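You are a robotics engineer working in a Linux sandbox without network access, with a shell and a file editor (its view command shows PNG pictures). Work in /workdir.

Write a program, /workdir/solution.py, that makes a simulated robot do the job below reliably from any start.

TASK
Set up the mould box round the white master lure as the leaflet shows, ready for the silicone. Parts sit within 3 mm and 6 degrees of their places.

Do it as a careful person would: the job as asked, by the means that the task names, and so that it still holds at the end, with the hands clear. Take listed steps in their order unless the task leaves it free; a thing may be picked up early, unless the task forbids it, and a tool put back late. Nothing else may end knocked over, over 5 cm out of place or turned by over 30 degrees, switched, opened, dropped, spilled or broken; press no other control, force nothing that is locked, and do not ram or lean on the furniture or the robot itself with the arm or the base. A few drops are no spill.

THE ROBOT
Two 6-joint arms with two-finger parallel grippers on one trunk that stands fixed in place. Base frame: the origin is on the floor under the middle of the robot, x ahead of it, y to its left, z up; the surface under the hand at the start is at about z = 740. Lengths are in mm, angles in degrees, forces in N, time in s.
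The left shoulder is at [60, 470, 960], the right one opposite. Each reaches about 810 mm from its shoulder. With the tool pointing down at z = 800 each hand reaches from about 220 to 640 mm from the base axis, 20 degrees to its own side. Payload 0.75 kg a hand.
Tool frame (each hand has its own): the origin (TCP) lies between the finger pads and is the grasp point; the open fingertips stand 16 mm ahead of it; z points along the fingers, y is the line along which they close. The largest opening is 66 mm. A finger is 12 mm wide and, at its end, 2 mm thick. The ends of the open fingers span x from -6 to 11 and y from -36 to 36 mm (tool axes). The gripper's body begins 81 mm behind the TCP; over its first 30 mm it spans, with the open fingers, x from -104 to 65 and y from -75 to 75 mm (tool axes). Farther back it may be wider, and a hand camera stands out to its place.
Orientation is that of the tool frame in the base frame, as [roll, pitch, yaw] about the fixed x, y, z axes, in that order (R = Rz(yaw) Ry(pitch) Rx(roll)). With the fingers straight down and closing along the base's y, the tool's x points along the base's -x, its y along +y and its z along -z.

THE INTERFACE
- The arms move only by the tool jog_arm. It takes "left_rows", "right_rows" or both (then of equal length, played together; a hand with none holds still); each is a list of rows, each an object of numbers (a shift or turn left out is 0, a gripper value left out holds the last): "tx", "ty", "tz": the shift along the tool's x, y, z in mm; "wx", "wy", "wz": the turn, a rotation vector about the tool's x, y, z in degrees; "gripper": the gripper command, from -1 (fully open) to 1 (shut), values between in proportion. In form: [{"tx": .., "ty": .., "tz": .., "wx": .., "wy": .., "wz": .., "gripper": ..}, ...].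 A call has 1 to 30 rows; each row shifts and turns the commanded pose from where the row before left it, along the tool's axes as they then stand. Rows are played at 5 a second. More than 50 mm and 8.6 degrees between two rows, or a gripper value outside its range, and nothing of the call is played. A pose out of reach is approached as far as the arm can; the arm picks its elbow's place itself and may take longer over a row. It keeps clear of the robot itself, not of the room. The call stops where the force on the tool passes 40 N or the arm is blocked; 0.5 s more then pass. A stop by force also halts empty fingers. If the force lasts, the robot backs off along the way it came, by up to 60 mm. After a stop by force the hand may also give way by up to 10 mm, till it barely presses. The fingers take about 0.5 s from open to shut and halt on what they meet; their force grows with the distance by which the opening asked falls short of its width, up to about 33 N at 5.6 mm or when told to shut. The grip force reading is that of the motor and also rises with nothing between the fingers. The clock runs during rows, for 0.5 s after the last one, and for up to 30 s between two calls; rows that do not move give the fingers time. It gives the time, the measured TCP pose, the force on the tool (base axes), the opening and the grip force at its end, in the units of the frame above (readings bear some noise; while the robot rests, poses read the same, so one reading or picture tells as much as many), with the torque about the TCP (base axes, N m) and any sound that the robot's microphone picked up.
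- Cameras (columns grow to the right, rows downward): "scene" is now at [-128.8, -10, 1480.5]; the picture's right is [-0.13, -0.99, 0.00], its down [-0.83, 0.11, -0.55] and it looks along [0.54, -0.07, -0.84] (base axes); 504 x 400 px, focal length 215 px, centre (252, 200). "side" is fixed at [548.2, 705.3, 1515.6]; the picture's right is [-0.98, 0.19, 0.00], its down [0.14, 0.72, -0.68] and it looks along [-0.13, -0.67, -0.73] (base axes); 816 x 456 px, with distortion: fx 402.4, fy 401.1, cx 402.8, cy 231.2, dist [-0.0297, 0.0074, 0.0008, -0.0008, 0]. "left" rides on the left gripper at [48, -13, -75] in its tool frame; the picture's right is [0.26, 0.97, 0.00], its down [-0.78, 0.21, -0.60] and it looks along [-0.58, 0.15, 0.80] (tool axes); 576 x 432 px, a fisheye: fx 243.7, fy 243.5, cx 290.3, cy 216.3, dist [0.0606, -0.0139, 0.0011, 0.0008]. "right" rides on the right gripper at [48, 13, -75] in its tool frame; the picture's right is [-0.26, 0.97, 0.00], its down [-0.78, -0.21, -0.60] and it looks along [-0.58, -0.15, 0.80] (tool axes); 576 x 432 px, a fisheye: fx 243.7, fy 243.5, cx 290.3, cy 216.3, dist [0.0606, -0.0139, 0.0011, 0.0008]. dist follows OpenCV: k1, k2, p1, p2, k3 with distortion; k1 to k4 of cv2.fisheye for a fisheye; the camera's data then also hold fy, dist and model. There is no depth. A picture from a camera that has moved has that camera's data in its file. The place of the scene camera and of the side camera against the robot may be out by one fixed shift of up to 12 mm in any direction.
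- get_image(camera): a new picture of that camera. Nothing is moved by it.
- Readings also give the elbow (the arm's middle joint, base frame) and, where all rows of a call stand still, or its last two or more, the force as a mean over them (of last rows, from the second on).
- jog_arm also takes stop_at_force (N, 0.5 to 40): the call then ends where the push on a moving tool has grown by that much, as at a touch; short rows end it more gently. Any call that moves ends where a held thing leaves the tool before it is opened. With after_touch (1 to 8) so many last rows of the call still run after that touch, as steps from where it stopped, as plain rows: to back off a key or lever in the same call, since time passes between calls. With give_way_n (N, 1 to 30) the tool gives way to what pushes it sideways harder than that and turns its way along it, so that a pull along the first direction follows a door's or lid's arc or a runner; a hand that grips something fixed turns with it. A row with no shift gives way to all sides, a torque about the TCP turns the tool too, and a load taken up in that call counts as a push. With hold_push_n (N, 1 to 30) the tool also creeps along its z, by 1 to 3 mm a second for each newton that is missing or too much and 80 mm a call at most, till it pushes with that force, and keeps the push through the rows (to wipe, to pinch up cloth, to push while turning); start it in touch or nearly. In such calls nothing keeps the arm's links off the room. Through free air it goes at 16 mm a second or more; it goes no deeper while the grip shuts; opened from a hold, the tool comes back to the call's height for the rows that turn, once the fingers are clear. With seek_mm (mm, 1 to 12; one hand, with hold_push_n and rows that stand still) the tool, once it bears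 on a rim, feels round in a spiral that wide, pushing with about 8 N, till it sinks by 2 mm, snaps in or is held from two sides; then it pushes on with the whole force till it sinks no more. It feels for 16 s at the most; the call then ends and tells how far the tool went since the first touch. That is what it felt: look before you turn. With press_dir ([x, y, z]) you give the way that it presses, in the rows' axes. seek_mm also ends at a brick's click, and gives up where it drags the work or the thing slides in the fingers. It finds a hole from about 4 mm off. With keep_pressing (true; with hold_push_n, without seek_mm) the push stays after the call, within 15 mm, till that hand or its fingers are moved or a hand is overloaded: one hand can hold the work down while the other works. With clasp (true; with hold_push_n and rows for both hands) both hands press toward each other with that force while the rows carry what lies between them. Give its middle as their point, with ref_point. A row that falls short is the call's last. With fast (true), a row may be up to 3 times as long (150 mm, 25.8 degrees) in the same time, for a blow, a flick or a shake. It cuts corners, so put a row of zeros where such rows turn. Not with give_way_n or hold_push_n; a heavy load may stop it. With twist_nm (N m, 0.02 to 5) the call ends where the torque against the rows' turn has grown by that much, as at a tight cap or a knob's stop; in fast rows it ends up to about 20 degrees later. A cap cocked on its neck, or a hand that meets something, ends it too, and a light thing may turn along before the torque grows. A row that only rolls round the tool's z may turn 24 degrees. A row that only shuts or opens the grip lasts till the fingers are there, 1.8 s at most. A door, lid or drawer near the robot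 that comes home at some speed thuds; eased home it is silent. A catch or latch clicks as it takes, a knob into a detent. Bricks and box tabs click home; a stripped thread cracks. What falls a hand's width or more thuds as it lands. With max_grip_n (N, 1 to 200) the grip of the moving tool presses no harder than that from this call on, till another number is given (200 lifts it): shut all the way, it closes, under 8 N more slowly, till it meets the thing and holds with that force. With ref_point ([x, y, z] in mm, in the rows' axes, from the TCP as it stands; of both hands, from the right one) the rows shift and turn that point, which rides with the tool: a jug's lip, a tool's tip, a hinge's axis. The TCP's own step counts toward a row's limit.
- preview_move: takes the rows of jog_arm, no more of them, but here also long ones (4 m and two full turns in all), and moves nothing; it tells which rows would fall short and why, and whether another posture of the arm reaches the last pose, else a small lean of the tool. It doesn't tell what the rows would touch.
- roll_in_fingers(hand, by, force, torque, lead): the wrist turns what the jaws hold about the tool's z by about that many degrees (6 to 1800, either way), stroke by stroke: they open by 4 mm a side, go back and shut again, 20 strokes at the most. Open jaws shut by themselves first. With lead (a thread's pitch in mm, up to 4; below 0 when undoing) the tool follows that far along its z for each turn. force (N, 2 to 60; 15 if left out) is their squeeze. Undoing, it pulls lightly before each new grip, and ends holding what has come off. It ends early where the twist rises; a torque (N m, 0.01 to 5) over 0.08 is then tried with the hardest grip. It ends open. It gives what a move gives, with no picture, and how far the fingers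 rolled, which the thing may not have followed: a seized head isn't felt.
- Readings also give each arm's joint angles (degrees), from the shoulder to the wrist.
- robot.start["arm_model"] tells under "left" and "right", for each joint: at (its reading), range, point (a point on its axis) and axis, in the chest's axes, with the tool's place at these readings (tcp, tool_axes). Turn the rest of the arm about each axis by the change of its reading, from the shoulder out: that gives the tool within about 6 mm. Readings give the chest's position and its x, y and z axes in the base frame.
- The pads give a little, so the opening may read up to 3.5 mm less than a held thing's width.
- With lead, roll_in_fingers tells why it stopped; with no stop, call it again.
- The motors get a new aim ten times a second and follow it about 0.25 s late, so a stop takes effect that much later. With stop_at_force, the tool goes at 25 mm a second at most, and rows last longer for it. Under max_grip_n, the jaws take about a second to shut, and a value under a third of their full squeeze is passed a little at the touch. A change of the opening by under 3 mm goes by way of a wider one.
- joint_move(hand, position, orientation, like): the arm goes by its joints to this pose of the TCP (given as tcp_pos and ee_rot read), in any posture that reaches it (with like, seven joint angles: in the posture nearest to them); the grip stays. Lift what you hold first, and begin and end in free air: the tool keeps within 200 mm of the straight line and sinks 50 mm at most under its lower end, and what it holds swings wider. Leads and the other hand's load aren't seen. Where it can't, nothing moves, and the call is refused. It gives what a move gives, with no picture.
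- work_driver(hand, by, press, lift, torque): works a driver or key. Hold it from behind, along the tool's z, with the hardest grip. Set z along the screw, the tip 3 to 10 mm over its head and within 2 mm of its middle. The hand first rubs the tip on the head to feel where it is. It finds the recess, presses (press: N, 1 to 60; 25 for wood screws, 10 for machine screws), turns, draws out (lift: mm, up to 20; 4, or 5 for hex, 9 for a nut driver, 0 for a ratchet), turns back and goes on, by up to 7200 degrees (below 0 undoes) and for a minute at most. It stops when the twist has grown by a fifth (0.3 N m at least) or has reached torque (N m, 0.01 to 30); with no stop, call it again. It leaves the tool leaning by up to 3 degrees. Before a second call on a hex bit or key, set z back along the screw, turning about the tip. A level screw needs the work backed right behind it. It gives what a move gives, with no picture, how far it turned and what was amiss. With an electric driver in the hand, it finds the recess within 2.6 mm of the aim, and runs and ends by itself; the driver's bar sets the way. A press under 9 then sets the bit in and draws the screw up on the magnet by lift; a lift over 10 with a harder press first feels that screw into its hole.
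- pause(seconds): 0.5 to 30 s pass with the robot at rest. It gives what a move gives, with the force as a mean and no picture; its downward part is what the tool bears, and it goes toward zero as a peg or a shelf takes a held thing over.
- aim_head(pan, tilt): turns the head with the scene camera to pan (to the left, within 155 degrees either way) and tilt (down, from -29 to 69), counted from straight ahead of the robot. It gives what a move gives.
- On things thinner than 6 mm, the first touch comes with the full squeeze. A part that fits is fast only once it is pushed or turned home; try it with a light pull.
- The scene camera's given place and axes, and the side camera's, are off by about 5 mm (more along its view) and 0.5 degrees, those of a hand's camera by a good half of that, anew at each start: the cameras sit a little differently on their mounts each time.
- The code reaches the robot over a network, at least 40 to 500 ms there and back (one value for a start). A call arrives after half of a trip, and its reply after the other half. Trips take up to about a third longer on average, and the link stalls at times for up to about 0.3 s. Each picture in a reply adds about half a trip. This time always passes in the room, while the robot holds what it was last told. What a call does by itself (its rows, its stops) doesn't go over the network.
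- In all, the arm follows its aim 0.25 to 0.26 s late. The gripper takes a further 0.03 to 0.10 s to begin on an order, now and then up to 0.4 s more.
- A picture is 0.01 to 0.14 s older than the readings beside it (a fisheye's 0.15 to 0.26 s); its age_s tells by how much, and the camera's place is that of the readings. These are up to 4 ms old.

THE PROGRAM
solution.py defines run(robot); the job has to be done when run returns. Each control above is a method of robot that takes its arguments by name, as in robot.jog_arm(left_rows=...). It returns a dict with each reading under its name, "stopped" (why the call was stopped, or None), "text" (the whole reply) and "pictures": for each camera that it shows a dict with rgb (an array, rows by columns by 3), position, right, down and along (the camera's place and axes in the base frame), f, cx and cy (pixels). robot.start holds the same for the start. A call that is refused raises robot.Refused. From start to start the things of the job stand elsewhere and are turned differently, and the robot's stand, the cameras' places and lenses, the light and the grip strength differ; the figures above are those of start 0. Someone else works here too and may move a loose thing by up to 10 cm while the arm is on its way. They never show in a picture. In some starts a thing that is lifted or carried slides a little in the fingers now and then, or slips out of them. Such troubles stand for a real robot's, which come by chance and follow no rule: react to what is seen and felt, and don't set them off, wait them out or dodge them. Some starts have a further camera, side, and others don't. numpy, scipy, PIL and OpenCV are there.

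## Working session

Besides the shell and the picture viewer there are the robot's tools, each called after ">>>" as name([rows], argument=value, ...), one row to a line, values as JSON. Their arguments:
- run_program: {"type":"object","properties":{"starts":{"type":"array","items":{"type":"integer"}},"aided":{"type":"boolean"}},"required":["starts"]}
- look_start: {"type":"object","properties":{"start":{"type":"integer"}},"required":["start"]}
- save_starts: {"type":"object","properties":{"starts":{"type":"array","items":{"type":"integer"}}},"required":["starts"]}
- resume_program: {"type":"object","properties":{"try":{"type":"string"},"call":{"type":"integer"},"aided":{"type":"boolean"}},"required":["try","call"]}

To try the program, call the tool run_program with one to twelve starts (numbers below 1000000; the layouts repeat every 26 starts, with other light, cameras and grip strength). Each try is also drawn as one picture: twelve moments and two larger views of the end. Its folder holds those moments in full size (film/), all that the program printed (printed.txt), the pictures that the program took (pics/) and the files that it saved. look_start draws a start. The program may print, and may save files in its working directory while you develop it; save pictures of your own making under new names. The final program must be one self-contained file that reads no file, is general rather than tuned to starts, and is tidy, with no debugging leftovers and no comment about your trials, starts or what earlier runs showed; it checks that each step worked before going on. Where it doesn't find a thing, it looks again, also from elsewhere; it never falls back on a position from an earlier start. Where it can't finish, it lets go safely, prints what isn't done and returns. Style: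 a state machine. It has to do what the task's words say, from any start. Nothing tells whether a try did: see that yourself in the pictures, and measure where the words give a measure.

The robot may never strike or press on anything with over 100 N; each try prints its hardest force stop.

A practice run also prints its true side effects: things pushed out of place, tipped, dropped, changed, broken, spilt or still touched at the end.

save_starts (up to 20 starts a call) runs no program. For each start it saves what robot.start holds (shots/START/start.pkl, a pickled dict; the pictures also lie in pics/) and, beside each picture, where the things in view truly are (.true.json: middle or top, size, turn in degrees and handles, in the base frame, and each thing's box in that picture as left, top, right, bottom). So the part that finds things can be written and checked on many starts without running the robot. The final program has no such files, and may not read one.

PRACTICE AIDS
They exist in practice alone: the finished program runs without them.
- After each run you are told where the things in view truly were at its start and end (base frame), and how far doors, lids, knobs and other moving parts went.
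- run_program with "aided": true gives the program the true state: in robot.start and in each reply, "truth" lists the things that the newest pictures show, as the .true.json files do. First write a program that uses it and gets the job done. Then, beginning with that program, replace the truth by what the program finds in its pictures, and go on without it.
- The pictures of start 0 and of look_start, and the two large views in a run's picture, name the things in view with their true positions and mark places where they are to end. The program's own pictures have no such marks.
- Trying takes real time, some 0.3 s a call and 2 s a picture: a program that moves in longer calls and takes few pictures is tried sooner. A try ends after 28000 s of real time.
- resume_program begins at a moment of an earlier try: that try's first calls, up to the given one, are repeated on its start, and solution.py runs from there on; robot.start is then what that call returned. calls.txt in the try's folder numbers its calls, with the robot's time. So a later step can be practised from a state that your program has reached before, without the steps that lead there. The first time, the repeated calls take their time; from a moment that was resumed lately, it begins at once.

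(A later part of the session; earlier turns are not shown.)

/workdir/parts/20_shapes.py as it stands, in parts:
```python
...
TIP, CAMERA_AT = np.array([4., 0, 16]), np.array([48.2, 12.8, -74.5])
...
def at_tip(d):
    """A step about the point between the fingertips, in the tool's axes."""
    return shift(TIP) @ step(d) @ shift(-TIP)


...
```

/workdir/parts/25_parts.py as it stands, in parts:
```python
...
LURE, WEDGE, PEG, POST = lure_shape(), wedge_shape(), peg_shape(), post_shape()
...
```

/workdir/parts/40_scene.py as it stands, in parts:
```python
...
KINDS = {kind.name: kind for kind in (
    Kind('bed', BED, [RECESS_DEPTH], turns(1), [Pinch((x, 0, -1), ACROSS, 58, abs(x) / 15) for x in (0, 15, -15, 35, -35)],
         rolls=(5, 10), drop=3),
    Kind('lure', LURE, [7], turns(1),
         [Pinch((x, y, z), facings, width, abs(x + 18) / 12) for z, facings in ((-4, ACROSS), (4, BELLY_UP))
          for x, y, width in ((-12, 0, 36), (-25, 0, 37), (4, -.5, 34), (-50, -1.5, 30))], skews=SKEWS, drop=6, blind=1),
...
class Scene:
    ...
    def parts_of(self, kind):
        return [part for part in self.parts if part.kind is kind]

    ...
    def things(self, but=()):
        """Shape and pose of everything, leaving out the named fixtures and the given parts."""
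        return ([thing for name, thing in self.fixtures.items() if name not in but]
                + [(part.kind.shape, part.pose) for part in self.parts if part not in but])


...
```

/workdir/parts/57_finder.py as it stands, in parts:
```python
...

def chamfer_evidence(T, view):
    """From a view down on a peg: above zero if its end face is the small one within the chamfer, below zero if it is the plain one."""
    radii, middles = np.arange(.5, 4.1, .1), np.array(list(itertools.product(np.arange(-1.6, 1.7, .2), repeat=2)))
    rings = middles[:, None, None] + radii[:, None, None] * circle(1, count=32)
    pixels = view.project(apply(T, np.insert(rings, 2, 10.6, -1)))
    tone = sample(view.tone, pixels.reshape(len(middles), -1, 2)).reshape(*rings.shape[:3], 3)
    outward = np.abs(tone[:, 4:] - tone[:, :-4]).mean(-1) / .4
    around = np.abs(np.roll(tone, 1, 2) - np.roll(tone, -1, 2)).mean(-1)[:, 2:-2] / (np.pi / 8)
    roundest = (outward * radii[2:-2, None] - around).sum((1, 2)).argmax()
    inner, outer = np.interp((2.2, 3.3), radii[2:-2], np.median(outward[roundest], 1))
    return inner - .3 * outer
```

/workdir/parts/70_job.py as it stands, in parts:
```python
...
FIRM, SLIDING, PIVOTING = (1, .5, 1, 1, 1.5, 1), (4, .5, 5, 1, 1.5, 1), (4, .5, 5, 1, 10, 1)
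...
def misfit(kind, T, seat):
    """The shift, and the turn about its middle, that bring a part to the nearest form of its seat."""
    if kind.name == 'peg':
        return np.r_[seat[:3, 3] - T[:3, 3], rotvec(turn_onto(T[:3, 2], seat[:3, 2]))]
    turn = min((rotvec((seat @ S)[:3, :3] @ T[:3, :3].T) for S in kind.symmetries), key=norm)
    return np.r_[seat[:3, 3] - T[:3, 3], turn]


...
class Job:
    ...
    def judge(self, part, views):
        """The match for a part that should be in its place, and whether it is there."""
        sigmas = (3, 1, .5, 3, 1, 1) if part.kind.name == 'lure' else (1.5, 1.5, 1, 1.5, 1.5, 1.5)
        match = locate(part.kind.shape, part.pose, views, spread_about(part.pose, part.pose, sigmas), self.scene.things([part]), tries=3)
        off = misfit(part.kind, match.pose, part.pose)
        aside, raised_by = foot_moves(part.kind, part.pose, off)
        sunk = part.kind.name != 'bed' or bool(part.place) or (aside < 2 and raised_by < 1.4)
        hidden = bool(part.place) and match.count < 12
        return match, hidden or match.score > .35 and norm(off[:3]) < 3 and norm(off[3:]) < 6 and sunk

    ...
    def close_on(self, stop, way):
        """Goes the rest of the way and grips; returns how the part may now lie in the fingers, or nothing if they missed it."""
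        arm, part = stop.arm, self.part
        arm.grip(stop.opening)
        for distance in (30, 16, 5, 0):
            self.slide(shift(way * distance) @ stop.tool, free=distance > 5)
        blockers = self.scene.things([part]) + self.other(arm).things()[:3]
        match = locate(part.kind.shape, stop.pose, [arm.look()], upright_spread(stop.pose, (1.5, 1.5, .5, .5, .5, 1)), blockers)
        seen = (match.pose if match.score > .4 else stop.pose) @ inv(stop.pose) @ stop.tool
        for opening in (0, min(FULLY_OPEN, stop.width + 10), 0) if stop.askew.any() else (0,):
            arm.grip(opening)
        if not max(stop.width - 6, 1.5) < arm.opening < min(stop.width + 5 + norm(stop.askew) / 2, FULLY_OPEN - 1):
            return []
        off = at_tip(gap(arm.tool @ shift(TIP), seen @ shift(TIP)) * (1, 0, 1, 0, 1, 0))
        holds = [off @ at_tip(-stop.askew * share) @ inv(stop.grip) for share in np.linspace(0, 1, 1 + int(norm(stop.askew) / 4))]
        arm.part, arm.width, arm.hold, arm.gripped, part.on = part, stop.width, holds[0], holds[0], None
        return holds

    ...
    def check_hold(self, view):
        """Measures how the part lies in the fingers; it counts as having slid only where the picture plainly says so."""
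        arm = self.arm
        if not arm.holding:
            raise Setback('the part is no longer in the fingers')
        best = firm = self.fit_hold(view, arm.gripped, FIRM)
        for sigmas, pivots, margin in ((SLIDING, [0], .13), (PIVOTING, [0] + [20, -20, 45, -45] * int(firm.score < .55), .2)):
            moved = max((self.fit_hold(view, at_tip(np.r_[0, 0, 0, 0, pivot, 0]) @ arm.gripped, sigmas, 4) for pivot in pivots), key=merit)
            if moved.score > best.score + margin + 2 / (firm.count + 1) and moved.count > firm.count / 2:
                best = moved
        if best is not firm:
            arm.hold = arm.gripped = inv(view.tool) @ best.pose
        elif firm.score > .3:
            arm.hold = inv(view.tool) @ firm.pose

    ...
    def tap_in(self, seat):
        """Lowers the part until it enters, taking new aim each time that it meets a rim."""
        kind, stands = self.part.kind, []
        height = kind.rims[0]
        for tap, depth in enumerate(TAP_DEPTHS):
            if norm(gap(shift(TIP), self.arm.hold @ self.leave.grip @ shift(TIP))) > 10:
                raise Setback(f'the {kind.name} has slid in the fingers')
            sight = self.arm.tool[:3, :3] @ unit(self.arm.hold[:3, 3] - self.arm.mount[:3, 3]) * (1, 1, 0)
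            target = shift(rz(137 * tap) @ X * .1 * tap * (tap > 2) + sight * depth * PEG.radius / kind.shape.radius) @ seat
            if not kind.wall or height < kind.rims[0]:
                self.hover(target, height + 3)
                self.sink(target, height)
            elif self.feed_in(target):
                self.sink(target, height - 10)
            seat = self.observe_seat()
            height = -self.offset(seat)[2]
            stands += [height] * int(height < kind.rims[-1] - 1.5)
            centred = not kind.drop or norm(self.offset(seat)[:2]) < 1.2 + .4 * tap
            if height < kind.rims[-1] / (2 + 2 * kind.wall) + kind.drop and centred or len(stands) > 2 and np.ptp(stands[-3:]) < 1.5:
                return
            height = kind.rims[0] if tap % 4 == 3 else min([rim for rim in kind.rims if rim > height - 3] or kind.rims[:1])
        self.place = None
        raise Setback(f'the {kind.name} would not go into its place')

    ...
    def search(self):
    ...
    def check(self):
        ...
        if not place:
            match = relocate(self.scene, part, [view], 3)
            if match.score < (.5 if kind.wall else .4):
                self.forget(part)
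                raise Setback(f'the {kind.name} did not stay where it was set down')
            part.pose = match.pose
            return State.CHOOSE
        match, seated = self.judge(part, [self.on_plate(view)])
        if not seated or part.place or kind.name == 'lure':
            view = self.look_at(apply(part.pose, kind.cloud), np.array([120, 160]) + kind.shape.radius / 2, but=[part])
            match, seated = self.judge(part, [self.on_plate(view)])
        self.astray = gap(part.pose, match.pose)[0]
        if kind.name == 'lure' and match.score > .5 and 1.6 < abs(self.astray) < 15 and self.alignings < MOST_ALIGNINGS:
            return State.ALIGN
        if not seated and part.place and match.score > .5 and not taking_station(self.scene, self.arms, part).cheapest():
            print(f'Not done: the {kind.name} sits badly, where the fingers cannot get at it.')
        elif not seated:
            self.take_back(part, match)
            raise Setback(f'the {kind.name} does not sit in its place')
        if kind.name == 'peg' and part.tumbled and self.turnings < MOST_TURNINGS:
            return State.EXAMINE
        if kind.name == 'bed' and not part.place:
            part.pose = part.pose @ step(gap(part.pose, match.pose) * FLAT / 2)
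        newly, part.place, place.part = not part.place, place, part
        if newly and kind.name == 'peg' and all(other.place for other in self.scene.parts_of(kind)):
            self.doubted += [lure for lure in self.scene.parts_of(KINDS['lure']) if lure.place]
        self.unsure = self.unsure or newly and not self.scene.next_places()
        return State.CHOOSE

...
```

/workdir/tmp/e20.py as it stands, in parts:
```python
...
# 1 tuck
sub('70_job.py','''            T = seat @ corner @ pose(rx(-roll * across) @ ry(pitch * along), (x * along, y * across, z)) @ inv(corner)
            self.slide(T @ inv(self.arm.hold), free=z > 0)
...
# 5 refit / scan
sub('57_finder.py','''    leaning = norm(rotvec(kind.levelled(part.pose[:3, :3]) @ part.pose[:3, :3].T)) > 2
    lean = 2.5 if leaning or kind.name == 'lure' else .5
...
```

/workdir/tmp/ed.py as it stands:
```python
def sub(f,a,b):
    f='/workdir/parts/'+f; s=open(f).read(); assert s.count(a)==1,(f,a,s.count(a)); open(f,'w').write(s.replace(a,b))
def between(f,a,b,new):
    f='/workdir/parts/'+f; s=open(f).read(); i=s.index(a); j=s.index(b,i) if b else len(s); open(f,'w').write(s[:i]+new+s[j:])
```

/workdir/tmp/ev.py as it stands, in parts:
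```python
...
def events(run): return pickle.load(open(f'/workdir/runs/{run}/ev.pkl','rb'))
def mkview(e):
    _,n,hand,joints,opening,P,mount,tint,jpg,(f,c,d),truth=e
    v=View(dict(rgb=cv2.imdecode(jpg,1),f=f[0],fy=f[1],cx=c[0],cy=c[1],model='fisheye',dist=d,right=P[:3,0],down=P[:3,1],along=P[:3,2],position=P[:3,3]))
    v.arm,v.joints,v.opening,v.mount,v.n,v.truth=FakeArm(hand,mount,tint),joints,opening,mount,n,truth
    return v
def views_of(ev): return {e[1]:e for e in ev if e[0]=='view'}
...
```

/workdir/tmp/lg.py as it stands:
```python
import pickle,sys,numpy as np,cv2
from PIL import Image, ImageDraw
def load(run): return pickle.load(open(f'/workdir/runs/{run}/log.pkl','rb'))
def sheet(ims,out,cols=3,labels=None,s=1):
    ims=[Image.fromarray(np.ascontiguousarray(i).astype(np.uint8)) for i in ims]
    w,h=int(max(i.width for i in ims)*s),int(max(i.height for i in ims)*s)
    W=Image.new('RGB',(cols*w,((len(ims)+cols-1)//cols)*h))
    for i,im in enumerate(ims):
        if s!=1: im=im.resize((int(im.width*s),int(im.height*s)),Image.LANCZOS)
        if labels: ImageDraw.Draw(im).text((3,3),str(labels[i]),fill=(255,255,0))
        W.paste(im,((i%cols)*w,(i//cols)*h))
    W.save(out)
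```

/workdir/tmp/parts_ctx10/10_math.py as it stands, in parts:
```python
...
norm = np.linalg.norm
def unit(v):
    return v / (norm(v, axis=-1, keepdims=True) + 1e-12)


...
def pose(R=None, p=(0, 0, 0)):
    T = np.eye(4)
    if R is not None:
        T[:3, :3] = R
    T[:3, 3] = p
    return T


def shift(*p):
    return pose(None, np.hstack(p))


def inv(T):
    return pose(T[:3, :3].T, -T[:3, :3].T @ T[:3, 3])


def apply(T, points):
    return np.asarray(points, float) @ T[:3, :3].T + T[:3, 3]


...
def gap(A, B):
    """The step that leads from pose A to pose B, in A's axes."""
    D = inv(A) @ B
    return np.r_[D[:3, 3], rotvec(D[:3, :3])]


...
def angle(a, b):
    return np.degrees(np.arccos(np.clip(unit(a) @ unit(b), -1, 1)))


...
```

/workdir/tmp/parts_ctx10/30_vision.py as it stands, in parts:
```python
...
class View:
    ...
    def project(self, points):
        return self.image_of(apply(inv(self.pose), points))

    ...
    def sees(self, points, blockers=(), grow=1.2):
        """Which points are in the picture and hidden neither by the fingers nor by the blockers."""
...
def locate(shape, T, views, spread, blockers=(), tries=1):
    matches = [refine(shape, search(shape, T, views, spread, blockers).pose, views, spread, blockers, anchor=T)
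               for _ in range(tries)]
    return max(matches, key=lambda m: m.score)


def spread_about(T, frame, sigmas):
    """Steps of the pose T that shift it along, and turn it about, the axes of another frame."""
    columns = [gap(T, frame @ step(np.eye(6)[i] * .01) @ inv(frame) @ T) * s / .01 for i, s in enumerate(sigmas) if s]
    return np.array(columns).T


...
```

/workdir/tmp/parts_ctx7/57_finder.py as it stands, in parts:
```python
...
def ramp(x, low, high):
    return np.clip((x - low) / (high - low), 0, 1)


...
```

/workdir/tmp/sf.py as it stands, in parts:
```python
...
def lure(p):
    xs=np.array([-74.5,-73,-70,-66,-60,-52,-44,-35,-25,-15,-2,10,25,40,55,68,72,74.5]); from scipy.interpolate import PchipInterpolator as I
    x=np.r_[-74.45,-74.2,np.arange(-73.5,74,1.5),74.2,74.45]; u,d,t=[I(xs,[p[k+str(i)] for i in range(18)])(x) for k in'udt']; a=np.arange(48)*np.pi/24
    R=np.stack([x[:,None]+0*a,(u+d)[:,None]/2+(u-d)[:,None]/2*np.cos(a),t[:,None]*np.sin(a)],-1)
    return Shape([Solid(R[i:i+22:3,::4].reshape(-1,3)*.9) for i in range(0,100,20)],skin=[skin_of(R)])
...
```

```bash
cd /workdir/tmp && cp -r ../parts parts_ctx11 && cat > e1.py <<'E'
from ed import *
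sub('57_finder.py','''def chamfer_evidence(T, view):''','''def brass_agrees(T, view, bed, blockers):
    """Whether a view shows brass at the head of a peg that stands at T, and none on the green bed round it."""
    def colours(points):
        return (view.colours(view.project(points)[None])[0] - view.arm.tint).T

    grid = np.array([(x, y, 0) for x, y in itertools.product(range(-20, 21), repeat=2) if np.hypot(x, y) < 20])
    head, ground = apply(T, grid[::5] / 6.5 + 10 * Z), apply(T, grid - 1.6 * Z)
    on_bed = (np.abs(apply(inv(bed), ground)[:, :2]) < (90, 27)).all(1)
    red, yellow, _ = colours(ground)
    beside = ramp(red, -.15, -.05) * ramp(yellow, .25, .45) * on_bed * view.sees(ground, [*blockers, (PEG, T)], 1.5)
    green = ramp(-colours(head)[0], .02, .12) * view.sees(head, blockers, .5)
    return green.mean() < .4 and beside.sum() < 18


def chamfer_evidence(T, view):''')
sub('70_job.py','''        match = locate(part.kind.shape, part.pose, views, spread_about(part.pose, part.pose, sigmas), self.scene.things([part]), tries=3)
        off = misfit(part.kind, match.pose, part.pose)
''','''        blockers = self.scene.things([part])
        match = locate(part.kind.shape, part.pose, views, spread_about(part.pose, part.pose, sigmas), blockers, tries=3)
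        if part.kind.name == 'peg':
            match.score *= all(brass_agrees(match.pose, view, self.scene.parts_of(KINDS['bed'])[0].pose, blockers) for view in views)
        off = misfit(part.kind, match.pose, part.pose)
''')
sub('70_job.py',"if not seated or part.place or kind.name == 'lure':","if not seated or part.place or kind.name in ('lure', 'peg'):")
sub('70_job.py','''            self.doubted += [lure for lure in self.scene.parts_of(KINDS['lure']) if lure.place]
''','''            self.doubted += [lure for lure in self.scene.parts_of(KINDS['lure']) if lure.place]
            self.unsure = True
''')
sub('70_job.py',"int(height < kind.rims[-1] - 1.5)","int(height < kind.rims[-1] - 3.2)")
E
python3 e1.py; cd ..; python3 tmp/ev.py 020_start30 63 64 65 84 85 86 020_start31 57 58 019_start48 66 67 68 69 020_start27 76 77 98 99 r=60 size=380 cols=4; grep -n -E "p(6[3-7]|8[3-8]) " runs/020_start30/log.txt | cut -c1-230; grep -n -E "p(6[5-9]|70) " runs/019_start48/log.txt | cut -c1-230
```

```text
78: 490.8 c212 APPROACH GRASP p63 0.81/44 [650.0  45.5 750.2] [648.0, 39.0, 750.0]
79: 502.9 c221 GRASP p65 hold [ -2.2   0.3  -2.0  -0.2 -21.2   0.1] 0.50/18 0.71,0.78,0.67,0.94,0.59,0.72, SLID o7.5 F 25.8
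81: 507.9 c223     look p66 hold [ -2.2   0.3  -2.0  -0.3 -21.2   0.2] 0.89/19 0.89,0.89, o7.5
83: 517.1 c229 CHECK peg CHOOSE p67 0.16/40 TRUE [-1.0  3.1  0.8] t90
108: 666.7 c291 GRASP p84 hold [-1.0  0.4 -0.3 -0.2 -0.2  0.3] 0.74/30 0.79,0.77, o7.8 F 25.9
109: 674.2 c293   obs p85 [ -3.7  -6.7  36.8 -12.6 -11.0  -0.1] 0.71/263 hold [ -0.7  -0.2   4.2  -0.1 -18.1   0.2] 0.44/31 0.58,0.77,0.49,0.73,0.48,0.72, SLID o7.8 TRUE [-7.3 -1.5 38.0] t2
110: 677.5 c295   obs p86 [-0.8  0.0 20.6 -0.2  0.3 -0.0] 0.81/289 hold [ -0.7  -0.5   3.8   0.2 -18.1   0.0] 0.56/31 0.59,0.67, o7.8 TRUE [-4.3  4.5 23.0] t18
113: 684.1 c299   obs p87 [-3.8 -0.5 44.0 -0.4  0.7 -0.0] 0.84/396 hold [ -0.9  -0.3   3.8   0.1 -18.3   0.1] 0.75/31 0.82,0.86, o7.8 TRUE [-8.3  1.5 46.0] t19
114: 686.4 c301   obs p88 [-1.8 -0.3 16.8 -0.1  0.5 -0.0] 0.77/356 hold [ -0.7  -0.6   3.8   0.4 -17.9  -0.2] 0.78/31 0.79,0.83, o7.8 TRUE [-6.3  2.5 20.0] t18
94: 448.5 c231 CHECK peg CHOOSE p65 0.81/46 TRUE [-2.6 -0.3 -0.1] t0
96: 458.2 c234 APPROACH GRASP p66 0.89/40 [744.7 225.9 750.0] [744.0, 224.0, 750.0]
97: 468.5 c243 GRASP p68 hold [  3.0   0.2  -2.5  -0.0 -22.8   0.1] 0.54/34 0.69,0.71,0.70,0.86,0.48,0.84, SLID o7.2 F 32.8
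99: 474.2 c245     look p69 hold [  3.0   0.1  -2.6   0.0 -22.6  -0.1] 0.75/32 0.81,0.72, o7.2
101: 481.8 c251 CHECK peg CHOOSE p70 0.00/0 TRUE [-1.1 -1.7  0.9] t90
```

View /workdir/tmp/a.png

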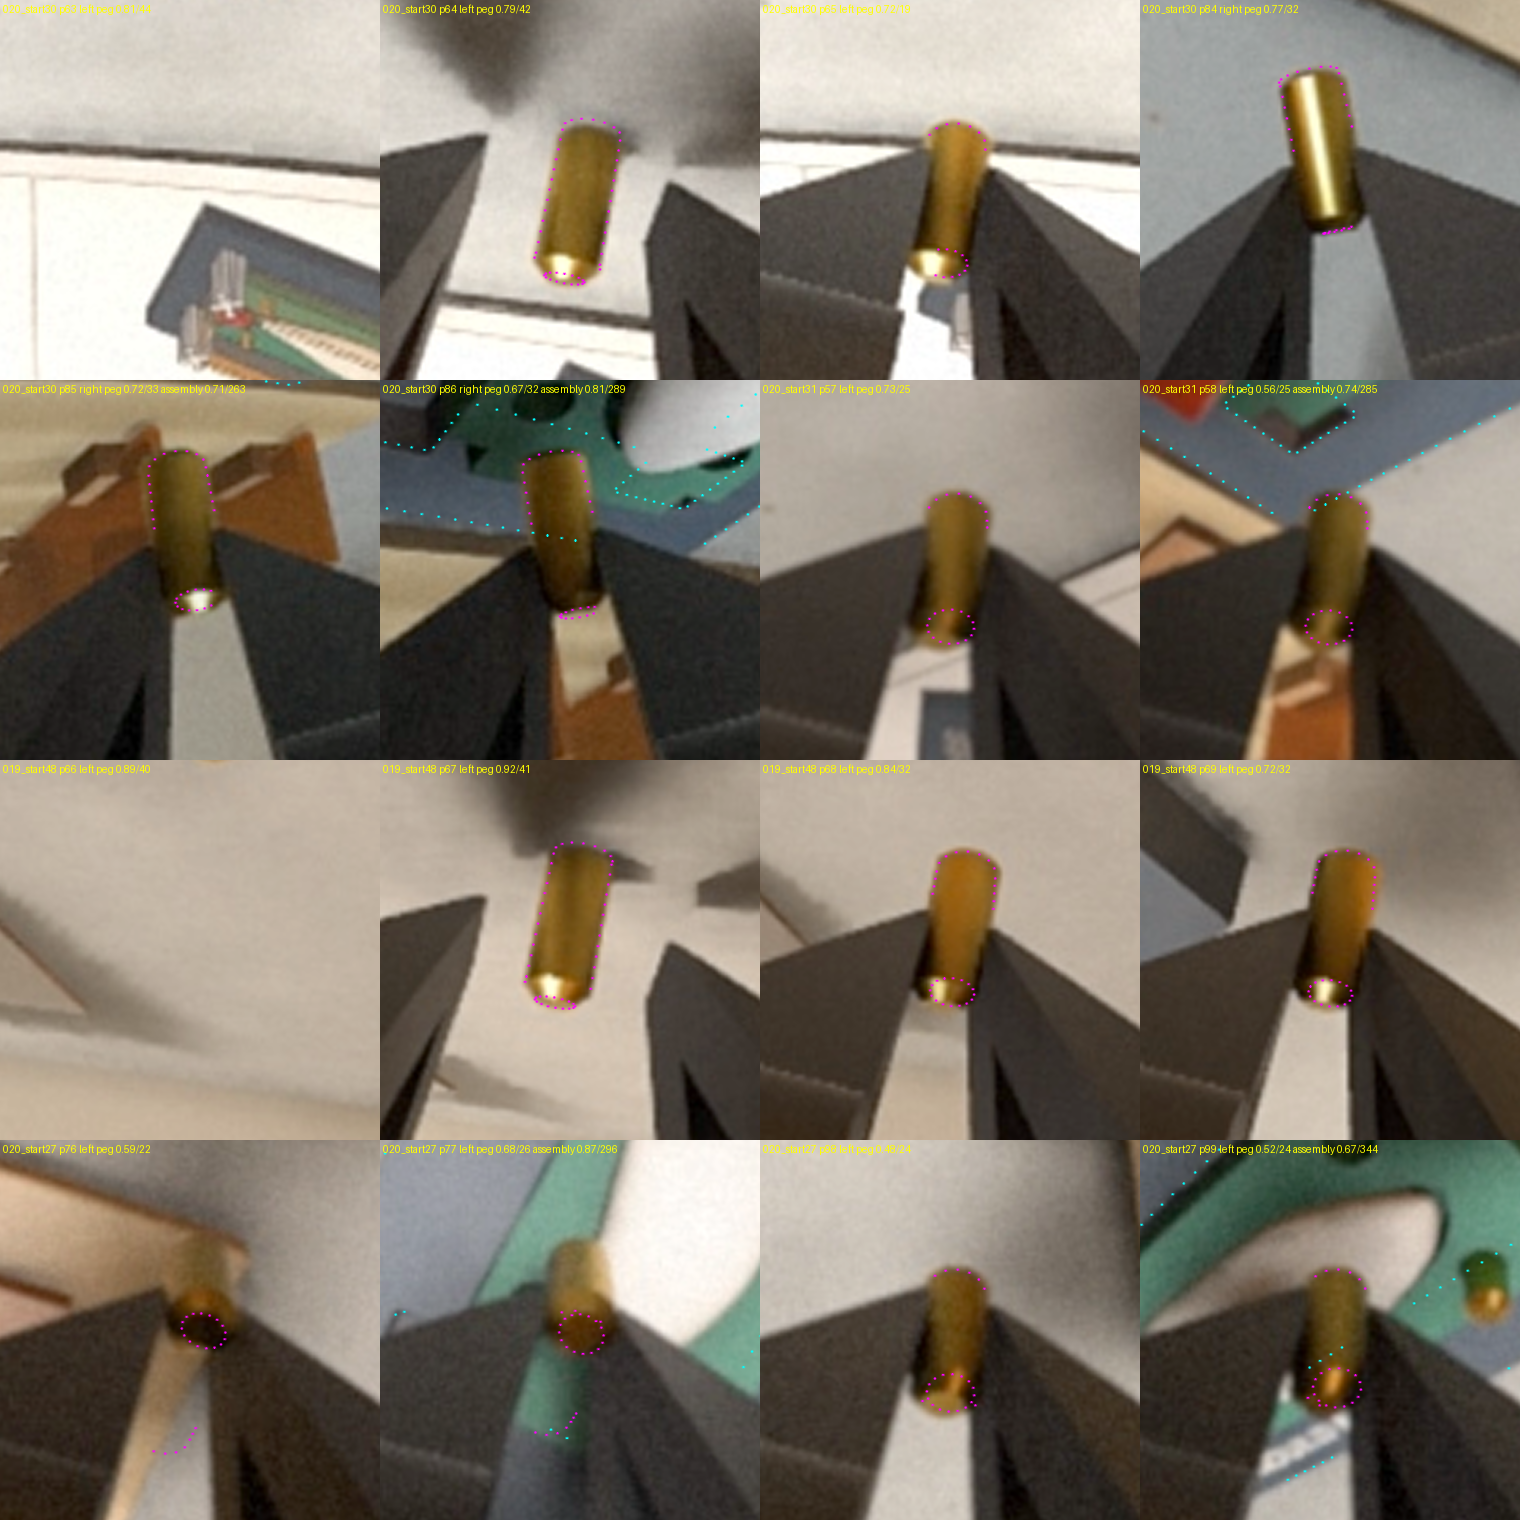

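```bash
cd /workdir/tmp && cat > h1.py <<'E'
"""dataset: views of held parts, with nominal hold and the truth"""
from ev import *
import glob
N={'peg':'brass key peg','post':'grooved corner post'}
out=[]
for d in sorted(glob.glob('/workdir/runs/01[789]_*')+glob.glob('/workdir/runs/02*_*')):
    run=d.split('/')[-1]; ev=events(run); V=views_of(ev); first={}
    for e in ev:
        if e[0]=='match' and e[2] in N and e[8].shape[1]==6:
            first.setdefault((e[1],e[2]),[]).append(e)
    prev=None
    for (n,k),ms in first.items():
        v=V[n]; w={'peg':(5,9.5),'post':(16,23)}[k]
        if not w[0]<v[4]<w[1]: continue
        tool=ms[0][7]@inv(v[6]); H=inv(tool)@ms[0][3]
        if norm(H[:3,3]-TIP)>35: continue
        if not(prev and prev[0]==n-1 and prev[1]==k): H0=H; i=0; t0=None
        prev=(n,k)
        c=[t for t in v[-1] if t['name']==N[k]]
        if not c: continue
        T0=tool@H0; t=min(c,key=lambda t:norm(T0[:3,3]-t['centre']))
        if norm(T0[:3,3]-t['centre'])>20: continue
        P=np.arange(-60,60.1,.5); tl=np.array([angle((tool@at_tip(np.r_[0,0,0,0,p,0])@H0)[:3,2],Z) for p in P])
        if k=='post': tl=np.minimum(tl,180-tl); tt=min(t['tilt'],180-t['tilt'])
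        else: tt=t['tilt']
        piv=P[(np.abs(tl-tt)+np.abs(P)*.02).argmin()]
        out.append(dict(run=run,n=n,k=k,i=i,H0=H0,H=H,view=v,vpose=ms[0][7],piv=piv,t=t,dpos=(np.array(t['centre'])-T0[:3,3])@tool[:3,:3],sight=angle(T0[:3,2],ms[0][7][:3,3]-T0[:3,3]))); i+=1
pickle.dump(out,open('h1.pkl','wb'))
for k in N:
    L=[o for o in out if o['k']==k]; print(k,len(L),'episodes',sum(o['i']==0 for o in L),np.percentile([abs(o['piv']) for o in L],[50,75,90,95,99]))
    last=None
    for o in L:
        if abs(o['piv'])>5 and not(last and last['run']==o['run'] and last['n']==o['n']-1 and abs(abs(last['piv'])-abs(o['piv']))<4): print('  ',o['run'],o['n'],'i',o['i'],'piv',o['piv'],'t',o['t']['tilt'],'sight %.0f'%o['sight'],o['dpos'].round())
        last=o
E
python3 h1.py
```

```text
peg 610 episodes 150 [ 0.5  1.   2.  24.  60. ]
   017_start11 58 i 1 piv 16.5 t 82 sight 48 [ 1.  2. -1.]
   017_start24 69 i 13 piv 31.5 t 40 sight 65 [-8. -0. -6.]
   018_start18 59 i 1 piv -60.0 t 179 sight 20 [-2. -0. -1.]
   018_start44 66 i 1 piv -60.0 t 179 sight 21 [-3.  2.  1.]
   018_start44 76 i 0 piv 60.0 t 179 sight 17 [-2.  2. -0.]
   018_start44 109 i 0 piv -60.0 t 179 sight 37 [-1.  2.  1.]
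   018_start6 66 i 1 piv -60.0 t 178 sight 20 [-2. -2. -0.]
   018_start6 75 i 0 piv -60.0 t 180 sight 8 [ 2. -1.  1.]
   019_start48 79 i 1 piv 60.0 t 179 sight 71 [ 2. -1. -2.]
   019_start70 60 i 1 piv -60.0 t 179 sight 20 [-1. -0. -1.]
   020_start27 76 i 0 piv 24.0 t 3 sight 7 [10. -4.  1.]
   020_start30 71 i 1 piv -60.0 t 178 sight 84 [ 0. -6. -1.]
   020_start30 89 i 5 piv 8.5 t 25 sight 80 [ 4. -5. -2.]
   020_start30 90 i 6 piv 15.0 t 32 sight 80 [ 4. -5. -2.]
   020_start30 91 i 7 piv 23.5 t 41 sight 80 [ 4. -5. -4.]
post 594 episodes 115 [ 0.5  1.   2.   3.5 14.5]
   017_start11 112 i 4 piv 6.5 t 8 sight 7 [ 1. -1. -2.]
   017_start11 114 i 6 piv -13.5 t 1 sight 7 [-0. -1. -2.]
   017_start9 103 i 0 piv 17.5 t 18 sight 24 [-6. -4. 15.]
   020_start63 104 i 7 piv -12.5 t 0 sight 8 [-1. -2. -0.]
```

```bash
cd /workdir/tmp && cat > h2.py <<'E'
from ev import *
import multiprocessing as mp
D=[o for o in pickle.load(open('h1.pkl','rb')) if o['k']=='peg' and abs(o['piv'])<3 and o['i']<4 and norm(o['dpos'])<7]
P2=copy.copy(PEG); P2.creases=PEG.creases.copy(); top=P2.creases[:,2]>10.6; P2.creases[top,9:]=unit(P2.creases[top,9:]+.9*Z)
def fit(shape,v,H,sig,tries):
    T=v.tool@H; return locate(shape,T,[v],spread_about(T,v.tool@shift(TIP),sig),[],tries)
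def one(o):
    v=mkview(o['view']); v.pose=o['vpose']; r={}
    for nm,shape in (('full',PEG),('sil',P2)):
        for case,piv in (('ok',0),('piv',20*(-1)**o['n'])):
            H=at_tip(np.r_[0,0,0,0,piv,0])@o['H0']
            f=fit(shape,v,H,FIRM,2); s=fit(shape,v,H,SLIDING,3)
            m=max((fit(shape,v,at_tip(np.r_[0,0,0,0,p,0])@H,PIVOTING,3) for p in [0,20,-20]),key=merit)
            r[nm,case]=[(x.score,x.count,*gap(v.tool@shift(TIP),x.pose@inv(o['H0'])@shift(TIP))[[0,2,4]]) for x in (f,s,m)]
    return dict(run=o['run'],n=o['n'],sight=o['sight'],r=r)
if __name__=='__main__':
    print(len(D)); t=time.time()
    with mp.Pool(2) as p: R=p.map(one,D)
    pickle.dump(R,open('h2.pkl','wb')); print(time.time()-t)
E
OMP_NUM_THREADS=1 OPENBLAS_NUM_THREADS=1 python3 h2.py; cat > h3.py <<'E'
from lib import *
R=pickle.load(open('h2.pkl','rb'))
for nm in ('full','sil'):
  for lo,hi in ((0,30),(30,55),(55,180)):
    L=[o for o in R if lo<=o['sight']<hi]
    a=np.array([o['r'][nm,'ok'] for o in L]); b=np.array([o['r'][nm,'piv'] for o in L])
    ga=a[:,2,0]-a[:,:2,0].max(1); gb=b[:,2,0]-b[:,:2,0].max(1)
    print(nm,lo,hi,len(L),'firm',np.percentile(a[:,0,0],[2,10,50]),'gain ok',np.percentile(ga[np.abs(a[:,2,4])>6],[50,75,90,100]),(np.abs(a[:,2,4])>6).sum(),'gain piv',np.percentile(gb,[10,25,50,75]),'right',(np.abs(b[:,2,4])<6).mean().round(2),'firm when piv',np.percentile(b[:,0,0],[10,50,90]))
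    print('    slide gain ok',np.percentile((a[:,1,0]-a[:,0,0])[norm(a[:,1,2:4]-a[:,0,2:4],axis=1)>2],[50,75,90,100]),(norm(a[:,1,2:4]-a[:,0,2:4],axis=1)>2).sum())
E
python3 h3.py
```

```text
467
152.27486443519592
full 0 30 181 firm [0.41 0.5  0.72] gain ok [0.06 0.12 0.17 0.34] 80 gain piv [0.05 0.16 0.29 0.38] right 0.68 firm when piv [0.22 0.39 0.62]
    slide gain ok [0.13 0.18 0.22 0.24] 37
full 30 55 215 firm [0.47 0.53 0.73] gain ok [0.09 0.14 0.21 0.31] 38 gain piv [0.13 0.21 0.31 0.41] right 0.82 firm when piv [0.23 0.36 0.52]
    slide gain ok [0.14 0.2  0.25 0.3 ] 36
full 55 180 71 firm [0.26 0.46 0.63] gain ok [0.08 0.18 0.25 0.28] 49 gain piv [-0.01  0.03  0.08  0.17] right 0.37 firm when piv [0.33 0.56 0.7 ]
    slide gain ok [0.14 0.22 0.33 0.63] 28
sil 0 30 181 firm [0.   0.41 0.73] gain ok [0.11 0.23 0.39 1.  ] 93 gain piv [0.06 0.2  0.32 0.46] right 0.5 firm when piv [0.   0.28 0.67]
    slide gain ok [0.18 0.23 0.33 0.44] 34
sil 30 55 215 firm [0.   0.   0.71] gain ok [0.12 0.29 0.58 0.92] 123 gain piv [-0.01  0.08  0.21  0.31] right 0.45 firm when piv [0.07 0.39 0.65]
    slide gain ok [0.08 0.22 0.42 0.9 ] 71
sil 55 180 71 firm [0.26 0.44 0.67] gain ok [0.13 0.23 0.37 0.51] 63 gain piv [0.   0.01 0.08 0.16] right 0.24 firm when piv [0.33 0.61 0.77]
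    slide gain ok [0.09 0.18 0.34 0.48] 37
```

```bash
cd /workdir/tmp && python3 - <<'E'
from ed import *
sub('70_job.py',"margin + 2 / (firm.count + 1)","margin + 5 / (firm.count + 1)")
E
cat > s1.py <<'E'
"""per seat attempt: kind, grip, taps"""
import glob,re,sys,collections
import numpy as np
S=collections.defaultdict(list)
for d in sorted(sum((glob.glob('/workdir/runs/%s_*'%p) for p in sys.argv[1:]),[])):
    cur=None
    for l in open(d+'/log.txt'):
        w=l.split()
        if len(w)<3: continue
        if w[2]=='CHOOSE' and 'SETBACK' not in l:
            m=re.search(r'CHOOSE (.*?) \[(.*?)\] -> .* ([lr]) tilt(\S+)(.*?) o\d+\[(.*?)\]',l); z=float(m[2].split()[2])
            cur=dict(k=m[1],z=z,tilt=m[4],at=m[6],obs=0,run=d.split('/')[-1],t=w[0],spot='SPOT' in l)
        if cur and w[2]=='obs': cur['obs']+=1
        if cur and cur['obs'] and (w[2]=='CHECK' or 'SETBACK' in l):
            cur['end']=l.split('SETBACK')[1].strip() if 'SETBACK' in l else 'ok'
            lying=cur['k']=='post' and cur['z']<770
            S[cur['k']+' lying'*lying].append(cur); cur=None
for k,L in S.items():
    print(k,len(L),'taps',np.bincount([max(c['obs']-2,0) for c in L]))
    for c in L:
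        if c['end']!='ok' or c['obs']>6: print('    ',c['run'],c['t'],'tilt',c['tilt'],c['at'],'taps',c['obs']-2,c['end'])
E
python3 s1.py 018 019 020
```

```text
bed 30 taps [30]
     018_start24 167.8 tilt 20  0  0 -1 taps 0 the bed does not sit in its place p30
     018_start24 233.8 tilt 20  0  0 -1 taps 0 the bed does not sit in its place p39
     019_start50 144.3 tilt 20  0  0 -1 taps 0 the bed does not sit in its place p30
     019_start7 86.6 tilt -30  0  0 -1 taps 0 the bed does not sit in its place p24
     019_start70 145.1 tilt 20  0  0 -1 taps 0 the bed does not sit in its place p28
     020_start27 153.0 tilt -40 -35   0  -1 taps 0 the bed does not sit in its place p29
     020_start30 102.7 tilt 50 35  0 -1 taps 0 the place is out of reach p23
lure 23 taps [ 0 16  5  2]
wedge 22 taps [ 0 15  2  1  2  1  0  0  0  0  1]
     018_start3 328.1 tilt -15 0 0 0 taps 5 ok
     019_start48 317.8 tilt -33 2 0 0 taps 10 ok
peg 96 taps [ 4 68 11  7  1  2  2  0  0  0  1]
     018_start3 440.6 tilt -15 0 0 2 taps 6 ok
     018_start3 526.6 tilt -5 0 0 2 taps -1 the place is out of reach p92
     018_start44 405.5 tilt 45 2 0 2 taps 2 the place is out of reach p69
     018_start44 623.4 tilt 15 0 0 2 taps 5 ok
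     019_start15 450.2 tilt 10 0 0 2 taps 6 ok
     019_start19 567.6 tilt 10 0 0 2 taps 5 ok
     019_start48 618.9 tilt -46 -2  0  2 taps 10 the peg would not go into its place p103
     020_start27 507.2 tilt -2 0 0 2 taps -1 the place is out of reach p77
     020_start30 637.6 tilt -35 0 0 5 taps 0 the peg has slid in the fingers p86
     020_start31 407.5 tilt 30 0 0 5 taps -1 the place is out of reach p58
post lying 24 taps [ 1 10  5  1  1  2  0  1  2  0  0  0  1]
     019_start48 907.2 tilt 40 0 0 3 taps 5 ok
     019_start70 918.8 tilt 55  0  0 13 taps 5 ok
     020_start27 778.7 tilt -20  0  0 13 taps 12 the post would not go into its place p138
     020_start27 1075.7 tilt -30  0  0 13 taps 7 ok
     020_start27 1439.8 tilt 36  0  0 13 taps 0 the part is no longer in the fingers p208
     020_start28 493.0 tilt -25  0  0 19 taps 8 ok
     020_start28 564.3 tilt -20  0  0 13 taps 8 ok
     020_start34 769.7 tilt -20  0  0 19 taps 3 the post has slid in the fingers p129
post 65 taps [ 1 40  9  4  2  3  3  3]
     018_start18 729.3 tilt -0  0  0 13 taps 0 the post has slid in the fingers p116
     018_start22 1279.9 tilt 35  0  0 13 taps 7 ok
     018_start3 746.1 tilt 15  0  0 13 taps 6 ok
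     018_start6 792.6 tilt -0  0  0 13 taps 7 ok
     019_start48 1041.2 tilt -0  0  0 13 taps 5 ok
     019_start50 709.8 tilt 25  0  0 13 taps 5 ok
     019_start70 817.6 tilt -45  0  0 13 taps 7 ok
     019_start70 1000.3 tilt 5  0  0 13 taps 5 ok
     020_start26 637.8 tilt -5  0  0 13 taps 6 ok
     020_start34 554.4 tilt 30  0  0 13 taps 6 ok
     020_start63 538.4 tilt -30  0  0 13 taps 4 the post has slid in the fingers p103
long wall 42 taps [ 0 33  4  1  0  0  2  2]
     018_start18 862.6 tilt 0 -60   0  10 taps 1 the long wall has slid in the fingers p143
     019_start19 890.0 tilt 0 -60   0  10 taps 6 ok
     019_start48 1157.0 tilt 17 -60   0  10 taps 6 ok
     020_start30 1067.0 tilt -5 -60   0  10 taps 7 the long wall has slid in the fingers p185
     020_start30 1522.8 tilt 0 -60   0  10 taps 7 ok
short wall 36 taps [ 0 29  2  2  3]
     020_start34 975.2 tilt -40 16  0 10 taps 1 the short wall has slid in the fingers p169
```

```bash
cd /workdir/tmp && cat > s2.py <<'E'
"""per seat attempt: sight angle, taps, estimate-truth"""
from ev import *
import re
R=[]
for d in sorted(sum((glob.glob('/workdir/runs/%s_*'%p) for p in sys.argv[1:]),[])):
    run=d.split('/')[-1]; ev=events(run); V=views_of(ev); cur=None
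    for l in open(d+'/log.txt'):
        w=l.split()
        if len(w)<3: continue
        if w[2]=='CHOOSE' and 'SETBACK' not in l:
            m=re.search(r'CHOOSE (.*?) \[(.*?)\] -> ',l); cur=dict(k=m[1],z=float(m[2].split()[2]),obs=[],run=run,t=w[0])
        if cur and w[2]=='obs':
            n=int(w[3][1:]); e=V[n]; tool=e[5]@inv(e[6]); b=re.findall(r'\[(.*?)\]',l)
            if 'TRUE' in l: cur['obs'].append((n,angle(e[5][:3,3]-apply(tool,TIP),Z),angle(tool[:3,2],-Z),np.array(b[0].split(),float)[:3]-np.array(b[-1].split(),float),unit((apply(tool,TIP)-e[5][:3,3])*(1,1,0))))
        if cur and cur['obs'] and (w[2]=='CHECK' or 'SETBACK' in l): R.append(cur); cur=None
for k in ('wedge','peg','post','long wall','short wall'):
    for lo,hi in ((0,15),(15,30),(30,45),(45,55),(55,65),(65,75),(75,120)):
        L=[c for c in R if c['k']==k and len(c['obs'])>2 and lo<=c['obs'][1][1]<hi]
        if L:
            e=np.array([(c['obs'][1][3]@c['obs'][1][4],c['obs'][1][3]@np.cross(Z,c['obs'][1][4]),c['obs'][1][3][2]) for c in L])
            print(k,lo,hi,len(L),'taps',sorted(len(c['obs'])-2 for c in L)[::-1][:14],'lean %.0f'%np.mean([c['obs'][1][2] for c in L]),'mean',e.mean(0),'sd',e.std(0))
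E
python3 s2.py 018 019 020
```

```text
wedge 0 15 6 taps [10, 5, 4, 1, 1, 1] lean 22 mean [-0.17  0.01 -1.4 ] sd [0.74 0.95 2.25]
wedge 15 30 10 taps [4, 3, 2, 2, 1, 1, 1, 1, 1, 1] lean 3 mean [ 0.59 -0.15 -1.81] sd [0.94 0.7  1.83]
wedge 30 45 5 taps [1, 1, 1, 1, 1] lean 9 mean [ 1.25  0.24 -1.44] sd [0.58 0.79 0.82]
wedge 55 65 1 taps [1] lean 31 mean [ 1.32 -1.67 -1.  ] sd [0. 0. 0.]
peg 0 15 15 taps [6, 4, 1, 1, 1, 1, 1, 1, 1, 1, 1, 1, 1, 1] lean 29 mean [ 0.19  0.14 -1.21] sd [0.69 0.56 0.65]
peg 15 30 23 taps [2, 2, 2, 1, 1, 1, 1, 1, 1, 1, 1, 1, 1, 1] lean 12 mean [ 0.36  0.07 -0.04] sd [0.72 0.67 1.25]
peg 30 45 32 taps [6, 5, 5, 2, 2, 2, 2, 2, 2, 1, 1, 1, 1, 1] lean 9 mean [ 0.72 -0.06 -0.64] sd [0.8  0.63 1.1 ]
peg 45 55 8 taps [3, 3, 3, 1, 1, 1, 1, 1] lean 23 mean [ 1.84 -0.17 -1.47] sd [0.95 0.84 1.18]
peg 55 65 5 taps [3, 3, 1, 1, 1] lean 31 mean [ 1.5  -0.17 -1.04] sd [1.33 0.48 1.09]
peg 65 75 6 taps [10, 3, 3, 1, 1, 1] lean 43 mean [ 1.9   0.34 -0.98] sd [1.37 0.31 0.87]
peg 75 120 3 taps [2, 2, 1] lean 57 mean [ 2.   -0.57 -0.17] sd [1.76 0.98 0.52]
post 0 15 13 taps [5, 4, 3, 2, 2, 2, 2, 2, 2, 1, 1, 1, 1] lean 31 mean [-0.62 -0.21 -0.55] sd [0.48 0.77 0.62]
post 15 30 33 taps [7, 7, 6, 5, 5, 4, 2, 2, 2, 1, 1, 1, 1, 1] lean 13 mean [-0.13  0.36  0.06] sd [0.73 0.65 1.19]
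post 30 45 18 taps [6, 5, 3, 3, 2, 2, 1, 1, 1, 1, 1, 1, 1, 1] lean 14 mean [-0.14  0.22  0.04] sd [0.88 0.76 0.83]
post 45 55 4 taps [5, 2, 1, 1] lean 22 mean [-0.31 -0.08  0.6 ] sd [0.64 1.06 0.99]
post 55 65 6 taps [7, 6, 3, 2, 1, 1] lean 32 mean [ 0.17 -0.18  0.35] sd [0.67 0.86 0.41]
post 65 75 2 taps [4, 1] lean 46 mean [ 0.44 -0.35  0.5 ] sd [0.57 0.4  1.4 ]
post 75 120 11 taps [12, 8, 8, 7, 3, 2, 1, 1, 1, 1, 1] lean 70 mean [ 0.86  0.06 -0.15] sd [1.24 0.49 0.76]
long wall 15 30 28 taps [7, 7, 6, 2, 1, 1, 1, 1, 1, 1, 1, 1, 1, 1] lean 1 mean [-0.6   2.35  2.03] sd [ 2.94 11.74 11.45]
long wall 30 45 13 taps [6, 3, 2, 2, 2, 1, 1, 1, 1, 1, 1, 1, 1] lean 10 mean [-0.66 -0.27  0.46] sd [0.7  0.69 1.32]
long wall 45 55 1 taps [1] lean 21 mean [ 0.45 -0.69 -3.6 ] sd [0. 0. 0.]
short wall 15 30 16 taps [4, 3, 2, 1, 1, 1, 1, 1, 1, 1, 1, 1, 1, 1] lean 1 mean [-0.77  0.04 -0.44] sd [0.7  0.58 1.73]
short wall 30 45 7 taps [4, 2, 1, 1, 1, 1, 1] lean 6 mean [-1.56 -0.01  0.04] sd [0.56 0.29 0.98]
short wall 45 55 11 taps [3, 1, 1, 1, 1, 1, 1, 1, 1, 1, 1] lean 25 mean [-1.71 -0.46  1.62] sd [0.94 0.57 1.34]
short wall 55 65 2 taps [4, 1] lean 30 mean [ 1.5  -0.06 -1.5 ] sd [0.48 0.45 0.8 ]
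```

```bash
cd /workdir/tmp && cat > h4.py <<'E'
from lib import *
R=pickle.load(open('h2.pkl','rb')); D=pickle.load(open('h1.pkl','rb'))
s=unit(np.array([-44,91.])); c=np.array([s[1],-s[0]])
for lo,hi in ((0,15),(15,30),(30,45),(45,60),(60,180)):
    a=np.array([o['r']['full','ok'] for o in R if lo<=o['sight']<hi])
    print(lo,hi,len(a),'firm-prior along %.2f %.2f across %.2f %.2f'%((a[:,0,2:4]@s).mean(),(a[:,0,2:4]@s).std(),(a[:,0,2:4]@c).mean(),(a[:,0,2:4]@c).std()),'slide along %.2f %.2f'%(np.median(a[:,1,2:4]@s),(a[:,1,2:4]@s).std()),end=' | ')
    for k in ('peg','post'):
        d=np.array([o['dpos'][[0,2]] for o in D if o['k']==k and lo<=o['sight']<hi and norm(o['dpos'])<7 and o['i']<3])
        print(k,len(d),'truth-prior along %.2f %.2f across %.2f %.2f'%((d@s).mean(),(d@s).std(),(d@c).mean(),(d@c).std()),end=' ')
    print()
E
python3 h4.py; cat ../parts/55_calibration.py
```

```text
0 15 81 firm-prior along -0.12 0.14 across 0.03 0.33 slide along -1.47 1.44 | peg 68 truth-prior along -0.45 1.03 across -0.09 2.55 post 57 truth-prior along 0.07 1.06 across 0.42 1.73 
15 30 100 firm-prior along 0.02 0.12 across -0.31 0.49 slide along 0.20 1.16 | peg 91 truth-prior along -0.08 1.43 across -0.40 1.85 post 142 truth-prior along -0.04 1.30 across 0.12 1.98 
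30 45 170 firm-prior along 0.08 0.12 across -0.37 0.53 slide along 0.97 1.02 | peg 135 truth-prior along -0.33 1.60 across -0.26 1.87 post 38 truth-prior along 0.21 1.87 across -0.06 2.43 
45 60 60 firm-prior along 0.00 0.15 across -0.31 0.45 slide along 0.79 1.64 | peg 50 truth-prior along -1.20 2.48 across 0.23 1.79 post 36 truth-prior along 0.41 1.73 across 0.35 1.42 
60 180 56 firm-prior along -0.01 0.15 across -0.22 0.58 slide along 1.25 1.71 | peg 51 truth-prior along -0.99 1.84 across -0.29 1.38 post 46 truth-prior along 0.11 2.20 across 0.39 1.89 
# ---------------------------------------------------------------- calibration

def calibrate_mount(arm, views):
    """Finds where the camera sits on the hand from the open fingers that it sees."""
    fixed = [copy.copy(view) for view in views]
    for view in fixed:
        view.arm, view.pose = None, arm.told_mount
    spread = spread_about(np.eye(4), arm.told_mount, (2.5, 2.5, 2.5, .15, .15, .2))
    match = locate(finger_outline(views[0].opening), np.eye(4), fixed, spread, tries=3)
    if match.score > .6:
        arm.mount = inv(match.pose) @ arm.told_mount


class Calibration:
    """Adjusts the arms' errors and the places of flat landmarks together, to fit all sightings of them."""

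    ARM_PRIOR = np.repeat([3, 3, 1.5, .3, .5], 3)
    LANDMARK_PRIOR = np.array([25, 25, 8.])
    NOISE = np.diag([.4, .4, .4, .1, .1, .1]) ** 2

    def __init__(self, arms, landmarks):
        self.arms, self.landmarks, self.sightings = list(arms), dict(landmarks), []
        self.prior = np.r_[np.tile(self.ARM_PRIOR, 2), np.tile(self.LANDMARK_PRIOR, len(landmarks))]
        self.values, self.covariance, self.support = np.zeros(len(self.prior)), np.diag(self.prior ** 2), 0.
        self.adopt()

    def adopt(self):
        for i, arm in enumerate(self.arms):
            arm.errors = self.values[15 * i:15 * i + 15]

    def columns(self, name):
        first = 30 + 3 * list(self.landmarks).index(name)
        return slice(first, first + 3)

    def pose_of(self, name):
        x, y, yaw = self.values[self.columns(name)]
        return nudge(self.landmarks[name], np.array([x, y, 0, 0, 0, yaw]))

    def slopes(self, arm, joints, name):
        """How the landmark seems to step aside, in its own axes, with each of the unknowns."""
        T, J, first = self.pose_of(name), np.zeros((6, len(self.values))), 15 * self.arms.index(arm)
        J[:, first:first + 6] = tool_jacobian(arm.hand, joints + arm.errors[:6], T[:3, 3])
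        J[:, first + 6:first + 12] = np.eye(6)
        J[:3, first + 9:first + 12] = np.radians(np.cross(np.eye(3), T[:3, 3] - shoulder(arm.hand))).T
        J[:3, first + 12:first + 15] = arm.tool_at(joints)[:3, :3]
        J[:, self.columns(name)] = -np.eye(6)[:, [0, 1, 5]]
        return np.kron(np.eye(2), T[:3, :3].T) @ J

    def spread(self, view, name):
        J = self.slopes(view.arm, view.joints, name)
        return np.linalg.cholesky(J @ self.covariance @ J.T + 4 * self.NOISE)

    def add(self, view, name, match):
        doubt = 2 * np.linalg.inv(match.information + 1e-4 * np.eye(6)) + self.NOISE
        self.sightings.append((view.arm, view.joints, name, inv(view.tool) @ match.pose, np.linalg.inv(doubt)))
        for _ in range(3):
            self.adjust()

    def adjust(self):
        H, slope = np.diag(self.prior ** -2), self.values / self.prior ** 2
        for arm, joints, name, seen, weight in self.sightings:
            miss, J = gap(self.pose_of(name), arm.tool_at(joints) @ seen), self.slopes(arm, joints, name)
            weight = weight / np.sqrt(1 + miss @ weight @ miss / 12)
            H, slope = H + J.T @ weight @ J, slope + J.T @ weight @ miss
        self.covariance = np.linalg.inv(H)
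        self.values = self.values - self.covariance @ slope
        self.adopt()

    def sight(self, view, name):
        """Looks for a landmark in a view and learns from it if it is plainly there."""
        walls = [(KINDS[kind].shape, self.pose_of('walls board') @ T) for kind, T in RACK]
        match = locate(LANDMARKS[name], self.pose_of(name), [view.arm.place_view(view)], self.spread(view, name), walls, tries=2)
        plain = match.count > 80 and match.score > .55
        if plain:
            self.add(view, name, match)
            self.support += match.count * (match.score - .5)
        return plain

    def take_in(self, views):
        """Learns from the views, beginning with those that show the most of a landmark from the nearest."""
        def share(pair):
            view, name = pair
            T = self.pose_of(name)
            seen = Edges(view.arm.place_view(view), LANDMARKS[name], T, most=2000).count / len(LANDMARKS[name].creases)
            return seen / norm(view.eye - T[:3, 3]) * (2 if name == 'plate' else 1) * (seen > .2)

        pairs = sorted(filter(share, itertools.product(views, LANDMARKS)), key=share, reverse=True)
        for _ in range(2):
            pairs = [pair for pair in pairs if not self.sight(*pair)]
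        return self
```

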